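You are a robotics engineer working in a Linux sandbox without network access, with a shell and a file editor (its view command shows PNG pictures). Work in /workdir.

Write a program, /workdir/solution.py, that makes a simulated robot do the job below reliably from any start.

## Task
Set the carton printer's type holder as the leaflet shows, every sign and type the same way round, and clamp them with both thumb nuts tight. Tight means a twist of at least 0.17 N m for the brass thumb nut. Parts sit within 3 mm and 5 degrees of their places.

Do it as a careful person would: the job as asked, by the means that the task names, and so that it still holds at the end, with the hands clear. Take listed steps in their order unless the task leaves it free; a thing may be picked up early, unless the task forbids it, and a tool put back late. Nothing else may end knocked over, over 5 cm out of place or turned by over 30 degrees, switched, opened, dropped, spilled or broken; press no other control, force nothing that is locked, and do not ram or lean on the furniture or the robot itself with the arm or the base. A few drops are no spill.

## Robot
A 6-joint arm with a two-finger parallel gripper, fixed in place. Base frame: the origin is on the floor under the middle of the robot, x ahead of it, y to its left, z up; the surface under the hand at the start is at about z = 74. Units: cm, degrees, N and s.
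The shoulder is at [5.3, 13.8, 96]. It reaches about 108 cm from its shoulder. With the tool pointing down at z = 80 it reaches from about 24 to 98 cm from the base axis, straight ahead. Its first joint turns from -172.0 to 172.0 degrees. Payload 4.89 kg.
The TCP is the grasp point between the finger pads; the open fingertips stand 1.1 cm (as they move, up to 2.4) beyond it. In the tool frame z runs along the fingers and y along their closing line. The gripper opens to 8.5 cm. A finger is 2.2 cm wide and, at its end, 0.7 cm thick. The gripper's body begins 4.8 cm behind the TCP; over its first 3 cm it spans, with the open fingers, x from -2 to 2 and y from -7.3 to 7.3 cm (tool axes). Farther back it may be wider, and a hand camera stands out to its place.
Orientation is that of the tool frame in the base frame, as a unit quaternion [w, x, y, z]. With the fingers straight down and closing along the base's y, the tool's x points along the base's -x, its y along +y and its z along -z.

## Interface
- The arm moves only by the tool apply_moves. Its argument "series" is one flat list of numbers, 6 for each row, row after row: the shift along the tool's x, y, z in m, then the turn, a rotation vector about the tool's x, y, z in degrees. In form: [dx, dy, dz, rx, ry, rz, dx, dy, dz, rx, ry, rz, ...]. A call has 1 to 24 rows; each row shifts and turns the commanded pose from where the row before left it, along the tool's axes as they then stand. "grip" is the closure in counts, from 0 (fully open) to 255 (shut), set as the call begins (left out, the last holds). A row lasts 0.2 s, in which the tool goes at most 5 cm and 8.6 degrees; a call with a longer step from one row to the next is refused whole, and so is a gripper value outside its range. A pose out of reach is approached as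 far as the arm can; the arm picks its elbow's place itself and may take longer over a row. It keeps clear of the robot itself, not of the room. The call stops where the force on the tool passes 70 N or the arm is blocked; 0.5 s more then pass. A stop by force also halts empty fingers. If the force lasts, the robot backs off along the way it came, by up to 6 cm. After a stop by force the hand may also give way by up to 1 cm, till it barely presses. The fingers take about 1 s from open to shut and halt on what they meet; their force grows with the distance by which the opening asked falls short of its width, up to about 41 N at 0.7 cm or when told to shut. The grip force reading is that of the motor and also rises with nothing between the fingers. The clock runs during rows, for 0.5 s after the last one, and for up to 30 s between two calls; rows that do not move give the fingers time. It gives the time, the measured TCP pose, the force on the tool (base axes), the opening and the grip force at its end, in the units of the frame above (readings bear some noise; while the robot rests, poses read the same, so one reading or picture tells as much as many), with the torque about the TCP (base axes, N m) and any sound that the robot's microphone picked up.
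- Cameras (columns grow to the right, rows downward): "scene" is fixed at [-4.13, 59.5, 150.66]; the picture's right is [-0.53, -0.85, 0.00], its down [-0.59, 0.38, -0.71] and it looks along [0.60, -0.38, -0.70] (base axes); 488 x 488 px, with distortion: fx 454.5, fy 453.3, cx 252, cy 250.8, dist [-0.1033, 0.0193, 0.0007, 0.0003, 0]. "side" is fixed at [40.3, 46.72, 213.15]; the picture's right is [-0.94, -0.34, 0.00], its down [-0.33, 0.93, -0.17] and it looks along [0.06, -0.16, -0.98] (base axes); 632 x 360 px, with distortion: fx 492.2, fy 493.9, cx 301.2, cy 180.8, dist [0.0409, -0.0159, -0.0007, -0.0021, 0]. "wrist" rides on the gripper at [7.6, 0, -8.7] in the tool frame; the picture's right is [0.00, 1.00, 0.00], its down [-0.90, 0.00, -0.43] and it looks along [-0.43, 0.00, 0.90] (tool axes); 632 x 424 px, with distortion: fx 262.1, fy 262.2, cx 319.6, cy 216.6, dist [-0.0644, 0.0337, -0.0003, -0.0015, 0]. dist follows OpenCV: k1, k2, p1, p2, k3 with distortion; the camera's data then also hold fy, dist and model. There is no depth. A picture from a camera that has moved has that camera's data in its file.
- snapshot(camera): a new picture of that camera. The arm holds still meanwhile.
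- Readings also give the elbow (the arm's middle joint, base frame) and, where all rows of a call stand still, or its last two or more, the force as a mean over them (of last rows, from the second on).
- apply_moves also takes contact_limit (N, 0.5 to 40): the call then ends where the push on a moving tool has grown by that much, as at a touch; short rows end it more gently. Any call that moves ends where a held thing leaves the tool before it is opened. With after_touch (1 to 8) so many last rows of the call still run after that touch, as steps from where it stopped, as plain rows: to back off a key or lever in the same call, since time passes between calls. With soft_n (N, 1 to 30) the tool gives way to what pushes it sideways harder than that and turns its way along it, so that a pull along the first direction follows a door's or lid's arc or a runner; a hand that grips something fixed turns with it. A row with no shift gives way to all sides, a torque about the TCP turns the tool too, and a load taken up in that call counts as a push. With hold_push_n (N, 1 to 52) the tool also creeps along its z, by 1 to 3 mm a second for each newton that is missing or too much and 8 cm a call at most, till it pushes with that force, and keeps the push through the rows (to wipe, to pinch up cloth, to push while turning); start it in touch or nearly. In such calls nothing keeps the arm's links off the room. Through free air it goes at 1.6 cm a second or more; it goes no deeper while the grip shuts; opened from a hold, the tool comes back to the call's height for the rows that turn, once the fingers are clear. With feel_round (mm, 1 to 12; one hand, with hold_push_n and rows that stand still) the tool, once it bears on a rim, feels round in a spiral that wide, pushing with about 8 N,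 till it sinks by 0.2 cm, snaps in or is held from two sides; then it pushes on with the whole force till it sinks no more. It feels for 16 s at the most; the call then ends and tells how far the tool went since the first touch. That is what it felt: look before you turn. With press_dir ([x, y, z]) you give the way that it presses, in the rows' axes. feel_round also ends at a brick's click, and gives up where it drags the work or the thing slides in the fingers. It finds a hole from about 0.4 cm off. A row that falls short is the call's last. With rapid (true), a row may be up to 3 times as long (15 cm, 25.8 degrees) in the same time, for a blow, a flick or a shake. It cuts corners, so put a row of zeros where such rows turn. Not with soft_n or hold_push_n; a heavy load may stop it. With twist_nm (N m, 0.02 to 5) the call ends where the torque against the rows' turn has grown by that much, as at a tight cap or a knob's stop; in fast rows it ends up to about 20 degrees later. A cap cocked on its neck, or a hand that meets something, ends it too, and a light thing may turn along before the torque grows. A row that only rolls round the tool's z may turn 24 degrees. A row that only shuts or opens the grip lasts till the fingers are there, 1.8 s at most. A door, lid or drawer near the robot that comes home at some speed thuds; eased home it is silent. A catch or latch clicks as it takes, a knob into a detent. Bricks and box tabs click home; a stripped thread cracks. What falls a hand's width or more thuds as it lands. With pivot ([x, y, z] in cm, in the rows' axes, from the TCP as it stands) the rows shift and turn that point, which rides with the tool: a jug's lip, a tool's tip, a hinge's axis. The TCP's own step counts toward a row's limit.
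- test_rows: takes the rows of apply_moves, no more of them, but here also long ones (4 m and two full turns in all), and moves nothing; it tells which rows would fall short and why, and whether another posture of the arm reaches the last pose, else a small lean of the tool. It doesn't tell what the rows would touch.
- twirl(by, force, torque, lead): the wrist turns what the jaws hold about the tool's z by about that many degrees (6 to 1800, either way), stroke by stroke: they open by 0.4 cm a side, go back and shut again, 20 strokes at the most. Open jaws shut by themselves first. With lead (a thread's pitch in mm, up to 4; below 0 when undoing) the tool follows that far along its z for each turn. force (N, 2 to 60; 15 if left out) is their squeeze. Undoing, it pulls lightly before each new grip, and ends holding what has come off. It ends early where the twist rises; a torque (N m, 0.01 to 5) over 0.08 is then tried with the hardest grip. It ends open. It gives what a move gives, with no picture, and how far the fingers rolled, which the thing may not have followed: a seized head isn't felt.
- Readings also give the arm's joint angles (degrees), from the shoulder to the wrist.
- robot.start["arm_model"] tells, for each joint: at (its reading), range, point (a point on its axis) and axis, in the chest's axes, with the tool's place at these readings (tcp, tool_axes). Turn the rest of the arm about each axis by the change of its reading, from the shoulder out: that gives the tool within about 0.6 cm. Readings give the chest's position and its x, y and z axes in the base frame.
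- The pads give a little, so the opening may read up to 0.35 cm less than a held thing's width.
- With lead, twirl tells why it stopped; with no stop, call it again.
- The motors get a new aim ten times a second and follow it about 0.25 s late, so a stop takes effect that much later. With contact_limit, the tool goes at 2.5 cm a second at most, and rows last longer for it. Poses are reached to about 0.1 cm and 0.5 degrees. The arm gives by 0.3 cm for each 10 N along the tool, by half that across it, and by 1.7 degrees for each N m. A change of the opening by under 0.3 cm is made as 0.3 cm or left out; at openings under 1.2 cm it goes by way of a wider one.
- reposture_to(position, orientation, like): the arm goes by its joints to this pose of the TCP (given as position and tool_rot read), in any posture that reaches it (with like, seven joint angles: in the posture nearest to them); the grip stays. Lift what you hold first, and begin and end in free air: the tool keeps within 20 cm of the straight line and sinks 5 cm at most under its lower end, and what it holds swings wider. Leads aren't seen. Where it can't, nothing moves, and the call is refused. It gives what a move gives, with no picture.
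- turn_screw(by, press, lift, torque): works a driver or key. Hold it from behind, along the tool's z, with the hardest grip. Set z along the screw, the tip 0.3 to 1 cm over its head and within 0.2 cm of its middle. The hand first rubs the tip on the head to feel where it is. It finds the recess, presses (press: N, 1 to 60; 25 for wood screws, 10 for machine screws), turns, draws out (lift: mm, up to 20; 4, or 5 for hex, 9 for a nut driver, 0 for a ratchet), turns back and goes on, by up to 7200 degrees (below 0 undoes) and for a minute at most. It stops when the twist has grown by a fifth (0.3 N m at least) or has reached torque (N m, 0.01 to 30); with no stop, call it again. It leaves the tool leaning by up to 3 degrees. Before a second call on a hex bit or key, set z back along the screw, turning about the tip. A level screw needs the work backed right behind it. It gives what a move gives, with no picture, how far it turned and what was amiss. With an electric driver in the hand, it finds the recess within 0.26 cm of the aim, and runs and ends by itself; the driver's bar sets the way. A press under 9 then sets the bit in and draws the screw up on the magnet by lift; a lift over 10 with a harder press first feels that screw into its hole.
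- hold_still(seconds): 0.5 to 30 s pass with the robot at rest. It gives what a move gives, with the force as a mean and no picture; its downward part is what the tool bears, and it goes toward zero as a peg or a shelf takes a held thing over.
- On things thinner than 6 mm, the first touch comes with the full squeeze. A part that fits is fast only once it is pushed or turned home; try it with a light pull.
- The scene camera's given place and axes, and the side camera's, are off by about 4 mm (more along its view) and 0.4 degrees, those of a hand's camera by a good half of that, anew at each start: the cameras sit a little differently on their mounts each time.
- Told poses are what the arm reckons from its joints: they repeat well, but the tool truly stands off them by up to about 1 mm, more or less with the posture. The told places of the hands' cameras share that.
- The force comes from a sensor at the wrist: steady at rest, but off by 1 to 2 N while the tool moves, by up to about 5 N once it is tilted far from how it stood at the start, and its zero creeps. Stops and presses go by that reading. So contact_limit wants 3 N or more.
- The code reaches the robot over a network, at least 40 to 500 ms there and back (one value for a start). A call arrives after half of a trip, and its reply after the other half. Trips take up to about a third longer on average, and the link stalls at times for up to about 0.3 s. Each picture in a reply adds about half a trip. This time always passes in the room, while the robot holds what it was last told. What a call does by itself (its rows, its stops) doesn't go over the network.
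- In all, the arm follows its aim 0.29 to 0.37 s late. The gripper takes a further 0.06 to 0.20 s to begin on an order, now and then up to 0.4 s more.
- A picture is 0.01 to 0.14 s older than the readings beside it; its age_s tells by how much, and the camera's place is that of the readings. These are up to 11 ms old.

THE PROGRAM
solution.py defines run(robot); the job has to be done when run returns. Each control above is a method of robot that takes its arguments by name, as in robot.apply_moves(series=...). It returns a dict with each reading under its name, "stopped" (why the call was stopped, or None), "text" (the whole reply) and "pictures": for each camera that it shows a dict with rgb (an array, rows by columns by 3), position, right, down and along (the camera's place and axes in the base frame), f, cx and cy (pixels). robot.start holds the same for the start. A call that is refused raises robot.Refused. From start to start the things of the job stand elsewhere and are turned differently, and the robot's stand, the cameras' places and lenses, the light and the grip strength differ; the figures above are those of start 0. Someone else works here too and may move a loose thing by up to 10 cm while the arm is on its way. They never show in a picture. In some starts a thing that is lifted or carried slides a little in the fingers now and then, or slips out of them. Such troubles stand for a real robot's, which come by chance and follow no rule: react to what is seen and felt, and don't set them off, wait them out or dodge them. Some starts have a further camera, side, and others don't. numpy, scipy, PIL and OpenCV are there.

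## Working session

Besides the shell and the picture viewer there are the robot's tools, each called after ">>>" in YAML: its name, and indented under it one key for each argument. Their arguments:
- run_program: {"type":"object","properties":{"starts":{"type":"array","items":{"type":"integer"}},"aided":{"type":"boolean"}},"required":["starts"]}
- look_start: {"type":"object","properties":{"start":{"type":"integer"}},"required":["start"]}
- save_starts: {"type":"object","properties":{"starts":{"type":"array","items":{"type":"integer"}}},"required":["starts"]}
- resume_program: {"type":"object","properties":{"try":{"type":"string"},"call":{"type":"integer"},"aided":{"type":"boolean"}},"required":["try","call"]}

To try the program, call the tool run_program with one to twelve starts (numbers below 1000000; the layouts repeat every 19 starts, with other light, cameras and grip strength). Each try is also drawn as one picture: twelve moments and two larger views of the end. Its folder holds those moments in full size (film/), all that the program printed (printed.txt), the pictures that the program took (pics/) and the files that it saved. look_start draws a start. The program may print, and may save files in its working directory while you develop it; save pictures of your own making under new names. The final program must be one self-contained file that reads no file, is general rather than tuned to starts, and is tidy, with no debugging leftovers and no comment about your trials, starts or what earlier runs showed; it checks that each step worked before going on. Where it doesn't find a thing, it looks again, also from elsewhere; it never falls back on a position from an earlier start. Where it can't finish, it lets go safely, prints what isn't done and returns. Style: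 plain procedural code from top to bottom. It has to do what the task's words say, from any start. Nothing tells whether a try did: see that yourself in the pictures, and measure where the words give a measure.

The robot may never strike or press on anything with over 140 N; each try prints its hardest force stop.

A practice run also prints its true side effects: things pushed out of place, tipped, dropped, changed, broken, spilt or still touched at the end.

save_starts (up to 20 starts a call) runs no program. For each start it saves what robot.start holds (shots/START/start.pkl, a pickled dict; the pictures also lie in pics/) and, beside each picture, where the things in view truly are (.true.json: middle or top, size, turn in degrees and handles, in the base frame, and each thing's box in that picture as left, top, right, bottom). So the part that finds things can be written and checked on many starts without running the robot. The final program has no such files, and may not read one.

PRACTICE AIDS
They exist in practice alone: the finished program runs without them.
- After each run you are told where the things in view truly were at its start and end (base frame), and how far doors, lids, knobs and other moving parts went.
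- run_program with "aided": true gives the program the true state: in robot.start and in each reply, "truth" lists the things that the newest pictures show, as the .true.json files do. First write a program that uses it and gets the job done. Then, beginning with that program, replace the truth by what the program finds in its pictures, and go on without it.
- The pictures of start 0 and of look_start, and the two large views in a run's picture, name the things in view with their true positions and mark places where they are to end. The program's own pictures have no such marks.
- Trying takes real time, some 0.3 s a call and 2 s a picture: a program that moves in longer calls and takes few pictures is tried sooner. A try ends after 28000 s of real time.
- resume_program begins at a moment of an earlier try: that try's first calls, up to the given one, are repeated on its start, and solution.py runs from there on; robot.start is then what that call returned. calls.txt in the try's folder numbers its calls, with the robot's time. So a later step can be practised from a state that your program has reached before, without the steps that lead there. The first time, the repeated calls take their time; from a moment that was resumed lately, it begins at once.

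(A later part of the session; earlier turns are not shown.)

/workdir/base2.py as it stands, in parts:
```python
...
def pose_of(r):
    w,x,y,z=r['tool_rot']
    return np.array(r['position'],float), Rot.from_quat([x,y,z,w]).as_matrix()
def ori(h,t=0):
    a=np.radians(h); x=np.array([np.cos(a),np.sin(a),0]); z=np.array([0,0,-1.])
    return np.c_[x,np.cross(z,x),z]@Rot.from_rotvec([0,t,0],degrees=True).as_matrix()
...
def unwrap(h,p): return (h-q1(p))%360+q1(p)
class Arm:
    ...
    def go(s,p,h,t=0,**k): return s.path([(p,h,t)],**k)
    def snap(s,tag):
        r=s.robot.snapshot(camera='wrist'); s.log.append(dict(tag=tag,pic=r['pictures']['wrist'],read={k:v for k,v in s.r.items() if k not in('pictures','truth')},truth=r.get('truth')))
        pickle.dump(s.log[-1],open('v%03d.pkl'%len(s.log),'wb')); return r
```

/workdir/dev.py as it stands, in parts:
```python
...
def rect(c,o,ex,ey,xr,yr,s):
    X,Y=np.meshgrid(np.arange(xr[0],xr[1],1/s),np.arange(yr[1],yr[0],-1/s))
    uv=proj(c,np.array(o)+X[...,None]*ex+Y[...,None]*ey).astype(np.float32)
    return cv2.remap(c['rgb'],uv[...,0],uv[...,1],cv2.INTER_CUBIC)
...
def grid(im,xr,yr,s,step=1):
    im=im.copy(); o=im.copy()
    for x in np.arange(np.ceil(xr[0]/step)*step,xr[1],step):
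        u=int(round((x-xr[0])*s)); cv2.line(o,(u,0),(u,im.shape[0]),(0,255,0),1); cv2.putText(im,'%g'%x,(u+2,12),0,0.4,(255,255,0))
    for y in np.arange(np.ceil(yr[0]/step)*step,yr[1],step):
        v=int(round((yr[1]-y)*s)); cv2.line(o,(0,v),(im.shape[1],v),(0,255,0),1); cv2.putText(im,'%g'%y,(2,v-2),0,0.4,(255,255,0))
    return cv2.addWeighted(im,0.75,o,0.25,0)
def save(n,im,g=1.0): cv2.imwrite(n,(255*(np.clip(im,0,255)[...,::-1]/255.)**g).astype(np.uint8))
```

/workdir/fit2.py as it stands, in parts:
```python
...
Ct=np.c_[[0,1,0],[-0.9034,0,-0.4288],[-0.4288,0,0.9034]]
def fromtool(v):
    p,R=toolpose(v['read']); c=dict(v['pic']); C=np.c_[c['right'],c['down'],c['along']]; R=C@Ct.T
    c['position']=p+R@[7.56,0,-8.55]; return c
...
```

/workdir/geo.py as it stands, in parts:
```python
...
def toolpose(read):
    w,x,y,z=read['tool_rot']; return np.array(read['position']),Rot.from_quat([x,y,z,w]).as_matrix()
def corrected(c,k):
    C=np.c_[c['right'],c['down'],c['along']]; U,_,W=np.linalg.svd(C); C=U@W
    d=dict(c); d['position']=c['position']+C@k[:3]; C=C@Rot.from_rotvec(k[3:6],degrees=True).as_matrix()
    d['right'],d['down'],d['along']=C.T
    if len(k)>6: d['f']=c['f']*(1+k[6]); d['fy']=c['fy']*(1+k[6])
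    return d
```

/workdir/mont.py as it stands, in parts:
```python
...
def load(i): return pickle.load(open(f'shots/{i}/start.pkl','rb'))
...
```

View /workdir/a0.png

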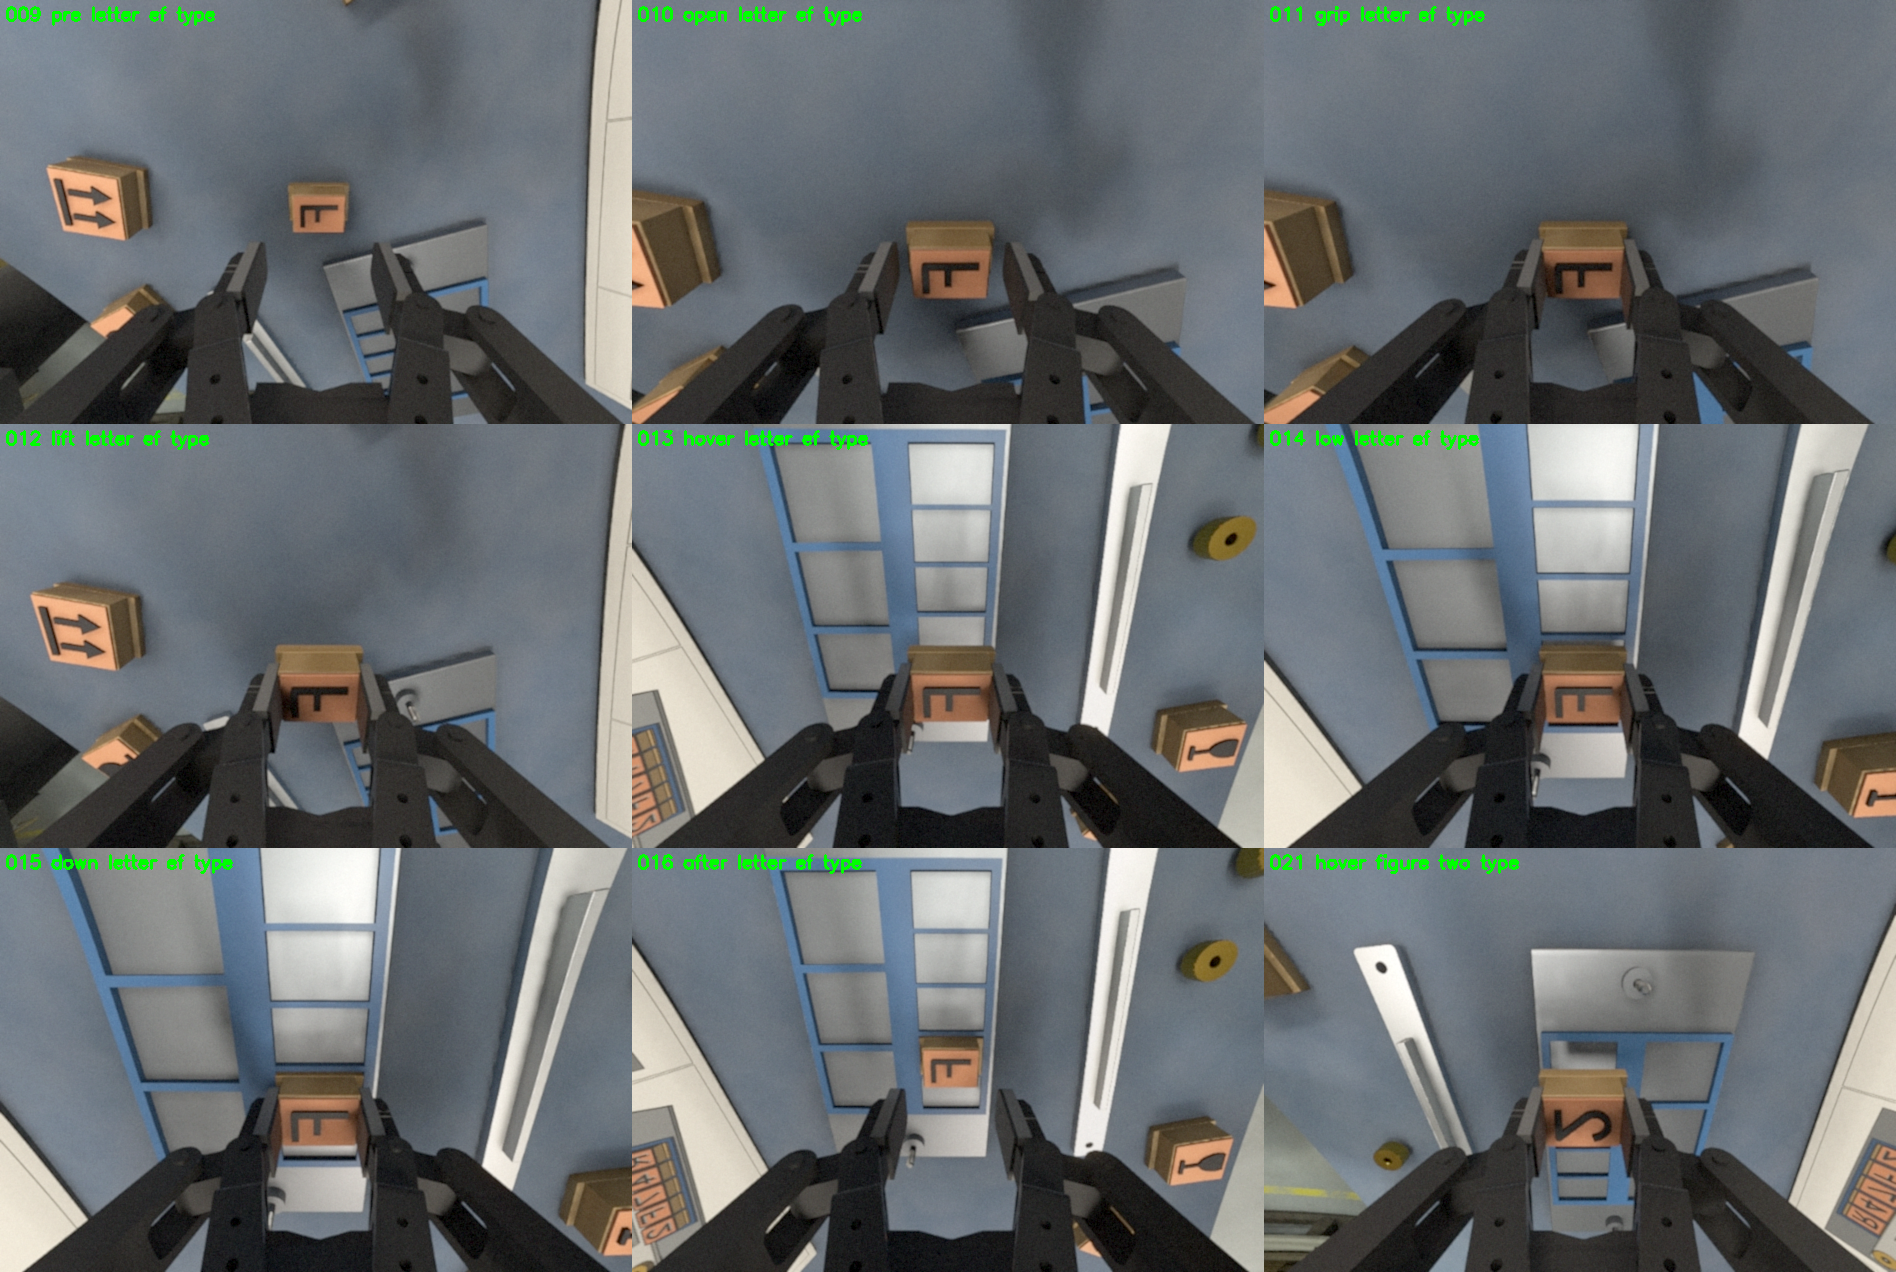

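View /workdir/a1.png

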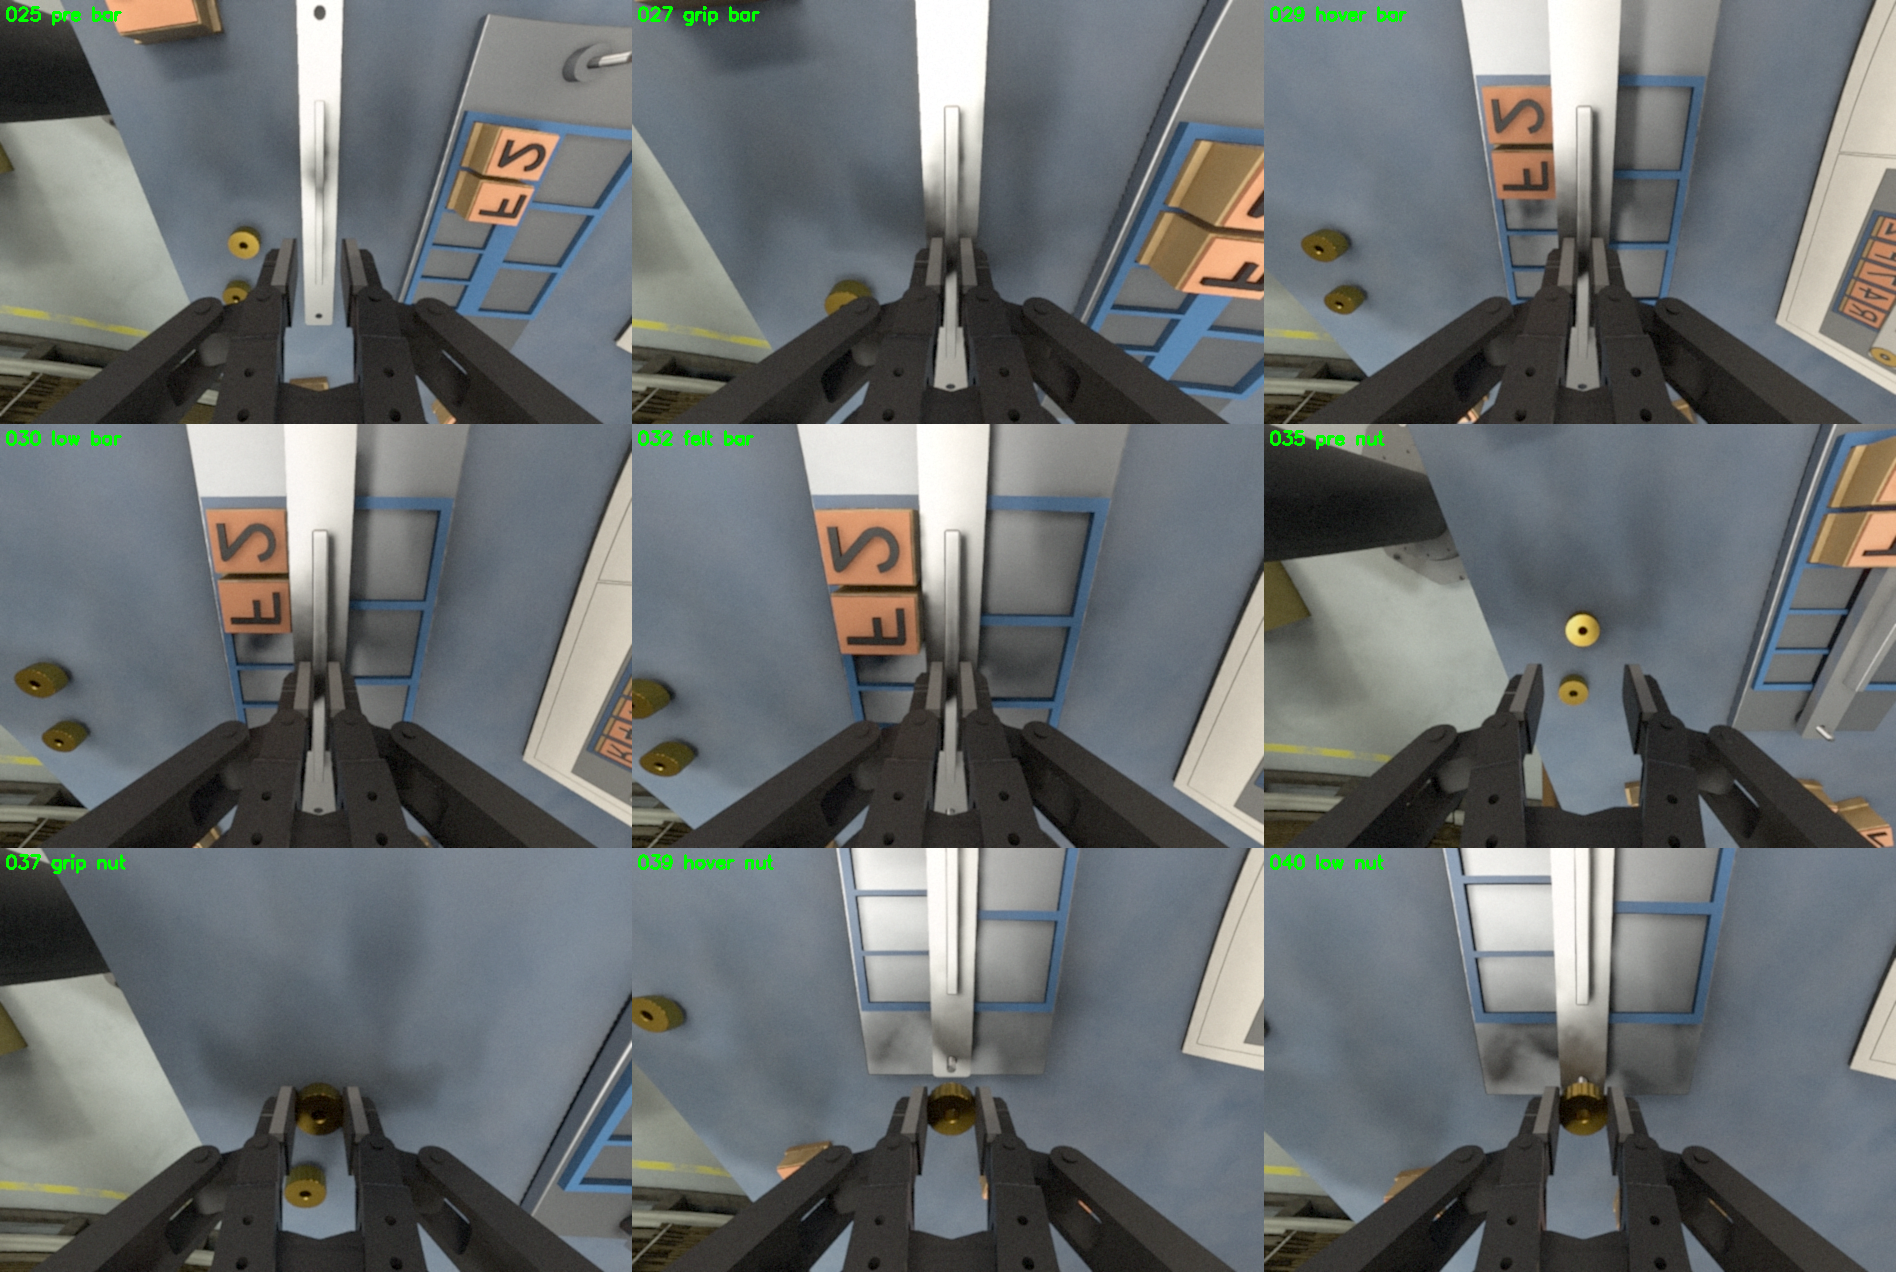

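```bash
cd /workdir && cat > t1.py <<'E'
from fit2 import *
X=pickle.load(open('cal_tool.pkl','rb')); print(X)
W=[pickle.load(open(f,'rb')) for f in sorted(glob.glob('runs/008_start0/v*.pkl'))]
out=[]
for i in (26,8):
    v=W[i]; c=corrected(fromtool(v),X[5:]); p,R=toolpose(v['read'])
    im=rect(c,p+R[:,0]*1.1,R[:,1],-R[:,2],(-7,7),(-3,6),60)
    out.append(grid(np.clip(im.astype(float)*2.5,0,255).astype(np.uint8),(-7,7),(-3,6),60))
save('a0.png',np.vstack(out),0.8)
import pprint
s=pickle.load(open('shots/0/start.pkl','rb')); pprint.pprint(s['arm_model']); print(s.keys())
A=[];B=[]
for v in V+W:
    p,R=toolpose(v['read']); c=v['pic']; C=np.c_[c['right'],c['down'],c['along']]; R=C@Ct.T
    A.append(np.c_[R,np.eye(3)]); B.append(c['position']-p)
x=np.linalg.lstsq(np.vstack(A),np.concatenate(B),rcond=None)[0]; print(x); r=(np.vstack(A)@x-np.concatenate(B)).reshape(-1,3); print(r.std(0),abs(r).max(0))
print(V[0]['pic'].keys(),V[0]['pic']['right'],V[0]['pic']['position'])
E
python t1.py
```

```text
[ 5.84434114e+01  2.93306056e+01  7.55198400e+01 -5.72232683e+01
  3.69518405e-01  2.74603660e-02  2.53871040e-01 -1.92431918e-01
 -4.27660116e-02  8.54440076e-02 -7.91652335e-02]
{'at': [3.07, 1.48, 0.0, 105.71, 107.17, 89.71, 2.83],
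 'axis': [[0.0, 0.0, 1.0],
          [-0.0536, 0.9986, 0.0],
          [0.0, 0.0, 0.0],
          [-0.0536, 0.9986, 0.0],
          [0.0536, -0.9986, 0.0],
          [-0.9986, -0.0536, 0.0003],
          [-0.0006, 0.005, -1.0]],
 'point': [[6.0, 0.0, 0.0],
           [5.26, 13.78, 0.0],
           [5.26, 13.78, 0.0],
           [7.06, 0.76, 42.49],
           [44.45, 2.77, 30.9],
           [43.77, 15.45, 30.9],
           [53.75, 16.03, 20.9]],
 'range': [[-170.0, 170.0],
           [-95.0, 112.0],
           [0.0, 0.0],
           [2.0, 164.0],
           [-66.0, 273.0],
           [-170.0, 170.0],
           [-175.0, 175.0]],
 'slides': [False, False, False, False, False, False, False],
 'tcp': [53.74, 16.11, 6.69],
 'tool_axes': [[-1.0, -0.0043, 0.0006],
               [-0.0043, 1.0, 0.005],
               [-0.0006, 0.005, -1.0]]}
dict_keys(['stopped', 'text', 'clock', 'position', 'tool_rot', 'wrist_force', 'ft_torque', 'finger_gap', 'finger_force', 'joint angles', 'elbow', 'chest position', 'chest axes', 'pictures', 'arm_model'])
[ 7.55792964e+00  1.81813323e-02 -8.70668303e+00  5.52888992e-03
  8.47076679e-02 -1.47766122e-01]
[0.02124145 0.02134212 0.02759241] [0.07338187 0.07191554 0.07896672]
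dict_keys(['position', 'right', 'down', 'along', 'f', 'cx', 'cy', 'fy', 'dist', 'model', 'age_s', 'rgb']) [ 0.8394  0.5435 -0.003 ] [55.47 33.89 98.25]
```

View /workdir/a0.png

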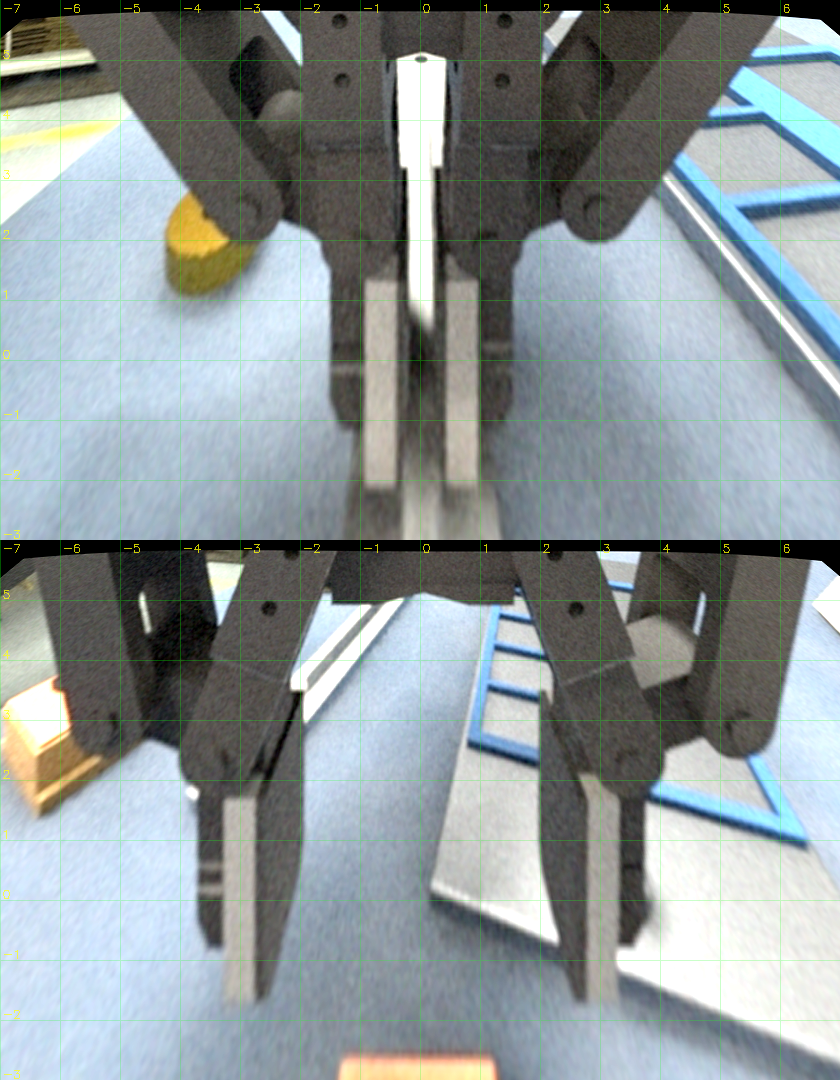

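```bash
cd /workdir && sed -n 64,72p runs/008_start0/calls.txt | cut -c1-200; grep -n "bar" -A0 runs/008_start0/printed.txt | head; cp base2.py solution.py; cat >> solution.py <<'E'
def run(robot):
    a=Arm(robot); P0=a.p.copy(); h0=a.h; print(P0,h0)
    ex=a.R[:,0].copy(); ex[2]=0; ey=np.cross(ez,ex)
    def call(tag,f,**k):
        r=getattr(robot,f)(**k); a.r=r; p,R=pose_of(r)
        print('  ',tag,np.round([(p-P0)@ex,(p-P0)@ey,p[2]],2),np.round(Rot.from_matrix(ori(h0).T@R).as_rotvec(degrees=True),2),r['wrist_force'],r['ft_torque'],r['finger_gap'],r['clock'],r['text'].split('chest axes')[1].split('\n',1)[1:])
        return r
    def sync():
        a.p,a.R=pose_of(a.r); a.h=unwrap(np.degrees(np.arctan2(a.R[1,0],a.R[0,0])),a.p)
    for dx,dy,dh in [(0,0,0),(0,0,0.6),(0,0,-0.6),(0,0,1.2),(0,0,-1.2),(0.15,0,0),(0,0.15,0),(0.3,0,0),(0,0,2)]:
        print('TRY',dx,dy,dh)
        a.go(P0+ex*dx+ey*dy,h0+dh)
        r=call('down','apply_moves',series=[0,0,0.0012,0,0,0]*22,contact_limit=5); sync()
        a.snap('down')
        if r['position'][2]>79.5:
            r=call('feel','apply_moves',series=[0]*6*4,hold_push_n=10,feel_round=3); sync()
        r=a.snap('felt'); print('  ',[(t['centre'],t['yaw'],t['tilt'],t['foot_top_z']) for t in r['truth'] if t['name'] in ('clamp bar','type holder')])
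        a.go([*a.p[:2],P0[2]+0.5],a.h)
E
```

```text
64 85.9 s hold_still
65 87.7 s apply_moves
66 88.0 s snapshot
67 89.3 s apply_moves
68 89.6 s snapshot
69 94.2 s apply_moves
70 94.4 s snapshot
71 100.9 s apply_moves
72 101.2 s snapshot
43:[{'name': 'type holder', 'centre': [58.4, 29.2, 76.0], 'size': [27.0, 13.6, 3.9], 'yaw': -57.0, 'tilt': 0, 'foot_top_z': [74.0, 77.9]}, {'name': 'clamp bar', 'centre': [58.1, 29.1, 76.9], 'size': [25.6, 2.6, 1.9], 'yaw': -57.0, 'tilt': 0, 'foot_top_z': [75.9, 77.8]}]
```

>>> resume_program:
  try: "008_start0"
  call: 68
  aided: true

```text
start 0: the program ran to its end; ended at 210 s after 53 calls; force stops 0; side effects: pp bar is still touched; picture: runs/011_start0/film.png
truly, at the start (base frame, cm): type holder middle [58.4, 29.2, 76.0], turned -57.0 degrees; arrows block middle [28.5, 38.6, 75.5], turned -85.0 degrees; glass block middle [29.8, 27.7, 75.5], turned 136.0 degrees; umbrella block middle [41.5, 57.9, 75.5], turned 48.0 degrees; letter ar type middle [74.8, 11.4, 75.5], turned -156.0 degrees; figure four type middle [72.4, -3.7, 75.5], turned -102.0 degrees; figure seven type middle [82.5, 12.7, 75.5], turned 61.0 degrees; letter ef type middle [43.6, 42.2, 75.5], turned 106.0 degrees; figure two type middle [49.3, 5.5, 75.5], turned -78.0 degrees; clamp bar middle [45.4, 21.9, 74.9], turned -51.0 degrees; brass thumb nut middle [45.3, 10.4, 74.7], turned 98.0 degrees; brass thumb nut middle [42.9, 15.5, 74.7], turned -102.0 degrees; letter tee type middle [59.4, 2.8, 75.5], turned -45.0 degrees; leaflet middle [73.8, 51.3, 87.3], turned -51.0 degrees
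truly, at the end (base frame, cm): type holder middle [58.4, 29.2, 76.0], turned -57.0 degrees; arrows block middle [28.5, 38.6, 75.5], turned -85.0 degrees; glass block middle [30.6, 26.5, 75.5], turned 136.0 degrees; umbrella block middle [41.5, 57.9, 75.5], turned 48.0 degrees; letter ar type middle [74.8, 11.4, 75.5], turned -156.0 degrees; figure four type middle [72.4, -3.7, 75.5], turned -102.0 degrees; figure seven type middle [82.5, 12.7, 75.5], turned 61.0 degrees; letter ef type middle [53.7, 30.0, 76.6], turned -58.0 degrees; figure two type middle [51.9, 32.7, 76.6], turned -57.0 degrees; clamp bar middle [58.3, 29.3, 79.7], turned -56.0 degrees; brass thumb nut middle [45.3, 10.4, 74.7], turned 98.0 degrees; brass thumb nut middle [42.9, 15.5, 74.7], turned -102.0 degrees; leaflet middle [73.8, 51.3, 87.3], turned -51.0 degrees; letter tee type middle [59.4, 2.8, 75.5], turned -45.0 degrees

go [58.05 29.04 81.99] 122.9 err [0.06 0.   0.05] [ 0.  0. -0.] [-0.3, 0.6, -2.2] 0.6 39.8 None 172.7
TRY 0 0.15 0
go [58.   29.05 81.49] 122.8 err [-0.02 -0.01  0.05] [ 0.   0.  -0.1] [-0.5, 1.0, -1.9] 0.6 40.6 None 173.9
   down [-2.00e-02  1.20e-01  7.96e+01] [-0.24  0.52 -0.26] [0.0, 0.6, -1.0] [-0.02, 0.0, -0.01] 0.6 178.6 ["stopped in row 20: the force on the tool changed by as much as was asked; the commanded pose now lies on the row's line, as far along as the tool got"]
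   feel [ 1.100e-01 -3.000e-02  7.915e+01] [ 0.19 -0.37 -0.26] [-0.2, -1.1, 0.7] [-0.02, -0.03, 0.01] 0.6 185.3 ['stopped in row 4: it sank and bears again, or is held from two sides; the commanded pose is now the measured one']
   [([58.4, 29.2, 76.0], -57.0, 0, [74.0, 77.9]), ([58.1, 29.1, 76.9], -57.0, 0, [75.9, 77.8])]
go [58.09 29.24 81.99] 123.0 err [0.01 0.07 0.  ] [-0.21 -0.15  0.  ] [0.0, 0.5, -2.1] 0.6 40.0 None 186.9
TRY 0.3 0 0
go [57.97 29.38 81.49] 122.8 err [-0.04 -0.01  0.  ] [-0.11 -0.2  -0.1 ] [0.6, 0.1, -1.8] 0.6 39.9 None 188.1
   down [ 0.31  0.   81.16] [ 0.04 -0.41 -0.1 ] [0.3, 0.5, 0.3] [-0.06, 0.05, 0.0] 0.6 190.2 ["stopped in row 7: the force on the tool changed by as much as was asked; the commanded pose now lies on the row's line, as far along as the tool got"]
   feel [ 0.08 -0.   79.14] [-0.1   0.05 -0.1 ] [0.0, 0.0, 1.3] [0.04, -0.04, -0.01] 0.6 196.8 ['stopped in row 4: it sank and bears again, or is held from two sides; the commanded pose is now the measured one']
   [([58.4, 29.2, 76.0], -57.0, 0, [74.0, 77.9]), ([58.1, 29.1, 76.9], -57.0, 0, [75.9, 77.8])]
go [58.09 29.2  81.99] 122.9 err [-0.05 -0.03 -0.03] [-0.1   0.05  0.  ] [-1.0, 0.1, -1.5] 0.6 39.4 None 198.6
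TRY 0 0 2
go [58.13 29.13 81.49] 124.8 err [ 0.    0.   -0.01] [ 0.   0.  -0.1] [-0.6, 0.1, -1.4] 0.6 40.0 None 199.8
   down [1.000e-02 0.000e+00 8.115e+01] [-0.1   0.05 -2.1 ] [-0.2, 0.2, 0.1] [0.04, 0.01, 0.02] 0.6 201.9 ["stopped in row 6: the force on the tool changed by as much as was asked; the commanded pose now lies on the row's line, as far along as the tool got"]
   feel [ 0.15 -0.28 80.46] [ 0.2  -2.98 -1.54] [-0.4, 1.0, 1.3] [-0.04, -0.06, 0.04] 0.6 208.6 ['stopped in row 4: it sank and bears again, or is held from two sides; the commanded pose is now the measured one']
   [([58.4, 29.2, 76.0], -57.0, 0, [74.0, 77.9]), ([58.4, 29.2, 78.2], -56.0, 3, [76.5, 79.9])]
go [58.28 29.41 81.99] 124.3 err [ 0.   -0.03 -0.09] [-0.05 -0.1   0.01] [0.4, 0.4, -2.6] 0.6 40.1 None 210.2
```

```bash
cd /workdir && cut -c1-170 runs/011_start0/printed.txt | grep -v "^go"
```

```text
[58.13 29.13 81.49] 122.7699849133117
TRY 0 0 0
   down [-0.    0.09 79.73] [ 0.35 -0.32  0.  ] [0.4, 0.5, -1.9] [0.1, 0.01, 0.1] 0.6 95.3 ["stopped in row 18: the force on the tool changed by as much as was asked; the
   feel [7.000e-02 5.000e-02 7.922e+01] [0.01 0.26 0.51] [1.2, 1.9, 0.7] [-0.15, -0.17, 0.27] 0.6 113.7 []
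   [([58.4, 29.2, 76.0], -57.0, 0, [74.0, 77.9]), ([58.0, 29.0, 76.9], -58.0, 0, [75.9, 77.8])]
TRY 0 0 0.6
   down [-7.000e-02  6.000e-02  7.924e+01] [-0.05  0.16 -0.26] [-0.3, 0.3, 0.4] [-0.07, -0.02, 0.04] 0.6 121.7 ["stopped in row 22: the force on the tool changed by as mu
   [([58.4, 29.2, 76.0], -57.0, 0, [74.0, 77.9]), ([58.1, 29.0, 76.9], -57.0, 0, [75.9, 77.8])]
TRY 0 0 -0.6
   down [3.000e-02 4.000e-02 7.988e+01] [ 0.05 -0.16  0.51] [-0.3, -0.2, -1.4] [0.08, -0.06, 0.12] 0.6 128.9 ["stopped in row 16: the force on the tool changed by as much
   feel [6.000e-02 3.000e-02 7.922e+01] [0.12 0.46 0.57] [-0.4, 0.0, 1.2] [0.01, 0.02, 0.11] 0.6 135.7 ['stopped in row 4: it sank and bears again, or is held from two si
   [([58.4, 29.2, 76.0], -57.0, 0, [74.0, 77.9]), ([58.1, 29.1, 76.9], -58.0, 0, [75.9, 77.8])]
TRY 0 0 1.2
   down [ 0.000e+00 -1.000e-02  8.125e+01] [-0.04  0.41 -1.28] [0.2, 0.8, 0.3] [-0.15, 0.0, 0.0] 0.6 140.6 ["stopped in row 6: the force on the tool changed by as much as
   feel [-3.000e-02 -4.000e-02  7.953e+01] [0.03 0.77 0.16] [-0.3, 0.3, 1.6] [-0.05, 0.02, 0.01] 0.6 145.4 ['stopped in row 4: it sank and bears again, or is held from tw
   [([58.4, 29.2, 76.0], -57.0, 0, [74.0, 77.9]), ([58.2, 29.0, 77.2], -57.0, 2, [75.9, 78.5])]
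TRY 0 0 -1.2
   down [-7.000e-02 -9.000e-02  8.085e+01] [-0.34  0.58  0.92] [-0.2, -0.4, -1.4] [0.08, -0.02, 0.01] 0.6 150.7 ["stopped in row 9: the force on the tool changed by as mu
   feel [ 2.000e-02 -2.000e-02  7.918e+01] [ 0.38 -2.17  0.  ] [-1.1, 0.8, 0.7] [-0.04, -0.03, 0.02] 0.6 156.8 ['stopped in row 4: it sank and bears again, or is held fro
   [([58.4, 29.2, 76.0], -57.0, 0, [74.0, 77.9]), ([58.2, 29.0, 76.9], -57.0, 0, [75.9, 77.8])]
TRY 0.15 0 0
   down [ 1.50e-01 -1.00e-02  7.98e+01] [ 0.24 -0.52 -0.1 ] [0.3, 0.1, 1.1] [-0.22, -0.13, 0.03] 0.6 164.0 ["stopped in row 18: the force on the tool changed by as much a
   feel [-3.000e-02  1.200e-01  7.915e+01] [-0.37 -0.19 -0.1 ] [0.5, 2.5, -1.2] [-0.18, -0.06, -0.02] 0.6 171.2 ['stopped in row 4: it sank and bears again, or is held fr
   [([58.4, 29.2, 76.0], -57.0, 0, [74.0, 77.9]), ([58.1, 28.9, 76.9], -57.0, 0, [75.9, 77.8])]
TRY 0 0.15 0
   down [-2.00e-02  1.20e-01  7.96e+01] [-0.24  0.52 -0.26] [0.0, 0.6, -1.0] [-0.02, 0.0, -0.01] 0.6 178.6 ["stopped in row 20: the force on the tool changed by as much a
   feel [ 1.100e-01 -3.000e-02  7.915e+01] [ 0.19 -0.37 -0.26] [-0.2, -1.1, 0.7] [-0.02, -0.03, 0.01] 0.6 185.3 ['stopped in row 4: it sank and bears again, or is held fr
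   [([58.4, 29.2, 76.0], -57.0, 0, [74.0, 77.9]), ([58.1, 29.1, 76.9], -57.0, 0, [75.9, 77.8])]
TRY 0.3 0 0
   down [ 0.31  0.   81.16] [ 0.04 -0.41 -0.1 ] [0.3, 0.5, 0.3] [-0.06, 0.05, 0.0] 0.6 190.2 ["stopped in row 7: the force on the tool changed by as much as was asked; th
   feel [ 0.08 -0.   79.14] [-0.1   0.05 -0.1 ] [0.0, 0.0, 1.3] [0.04, -0.04, -0.01] 0.6 196.8 ['stopped in row 4: it sank and bears again, or is held from two sides; the
   [([58.4, 29.2, 76.0], -57.0, 0, [74.0, 77.9]), ([58.1, 29.1, 76.9], -57.0, 0, [75.9, 77.8])]
TRY 0 0 2
   down [1.000e-02 0.000e+00 8.115e+01] [-0.1   0.05 -2.1 ] [-0.2, 0.2, 0.1] [0.04, 0.01, 0.02] 0.6 201.9 ["stopped in row 6: the force on the tool changed by as much as 
   feel [ 0.15 -0.28 80.46] [ 0.2  -2.98 -1.54] [-0.4, 1.0, 1.3] [-0.04, -0.06, 0.04] 0.6 208.6 ['stopped in row 4: it sank and bears again, or is held from two sides; th
   [([58.4, 29.2, 76.0], -57.0, 0, [74.0, 77.9]), ([58.4, 29.2, 78.2], -56.0, 3, [76.5, 79.9])]
```

```bash
cd /workdir && cat > t2.py <<'E'
from fit2 import *
W=[pickle.load(open(f,'rb')) for f in sorted(glob.glob('runs/008_start0/v*.pkl'))]
def crop(v,x,y,w=150,h=120,s=6): return cv2.resize(v['pic']['rgb'][y:y+h,x:x+w],None,fx=s*150/w,fy=s*150/w,interpolation=cv2.INTER_CUBIC)
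save('a0.png',np.vstack([np.hstack([crop(W[9],245,200),crop(W[20],245,200)]),np.hstack([crop(W[9],0,180,200,160),crop(W[8],30,140)])]),0.7)
E
python t2.py
```

```text
(no output)
```

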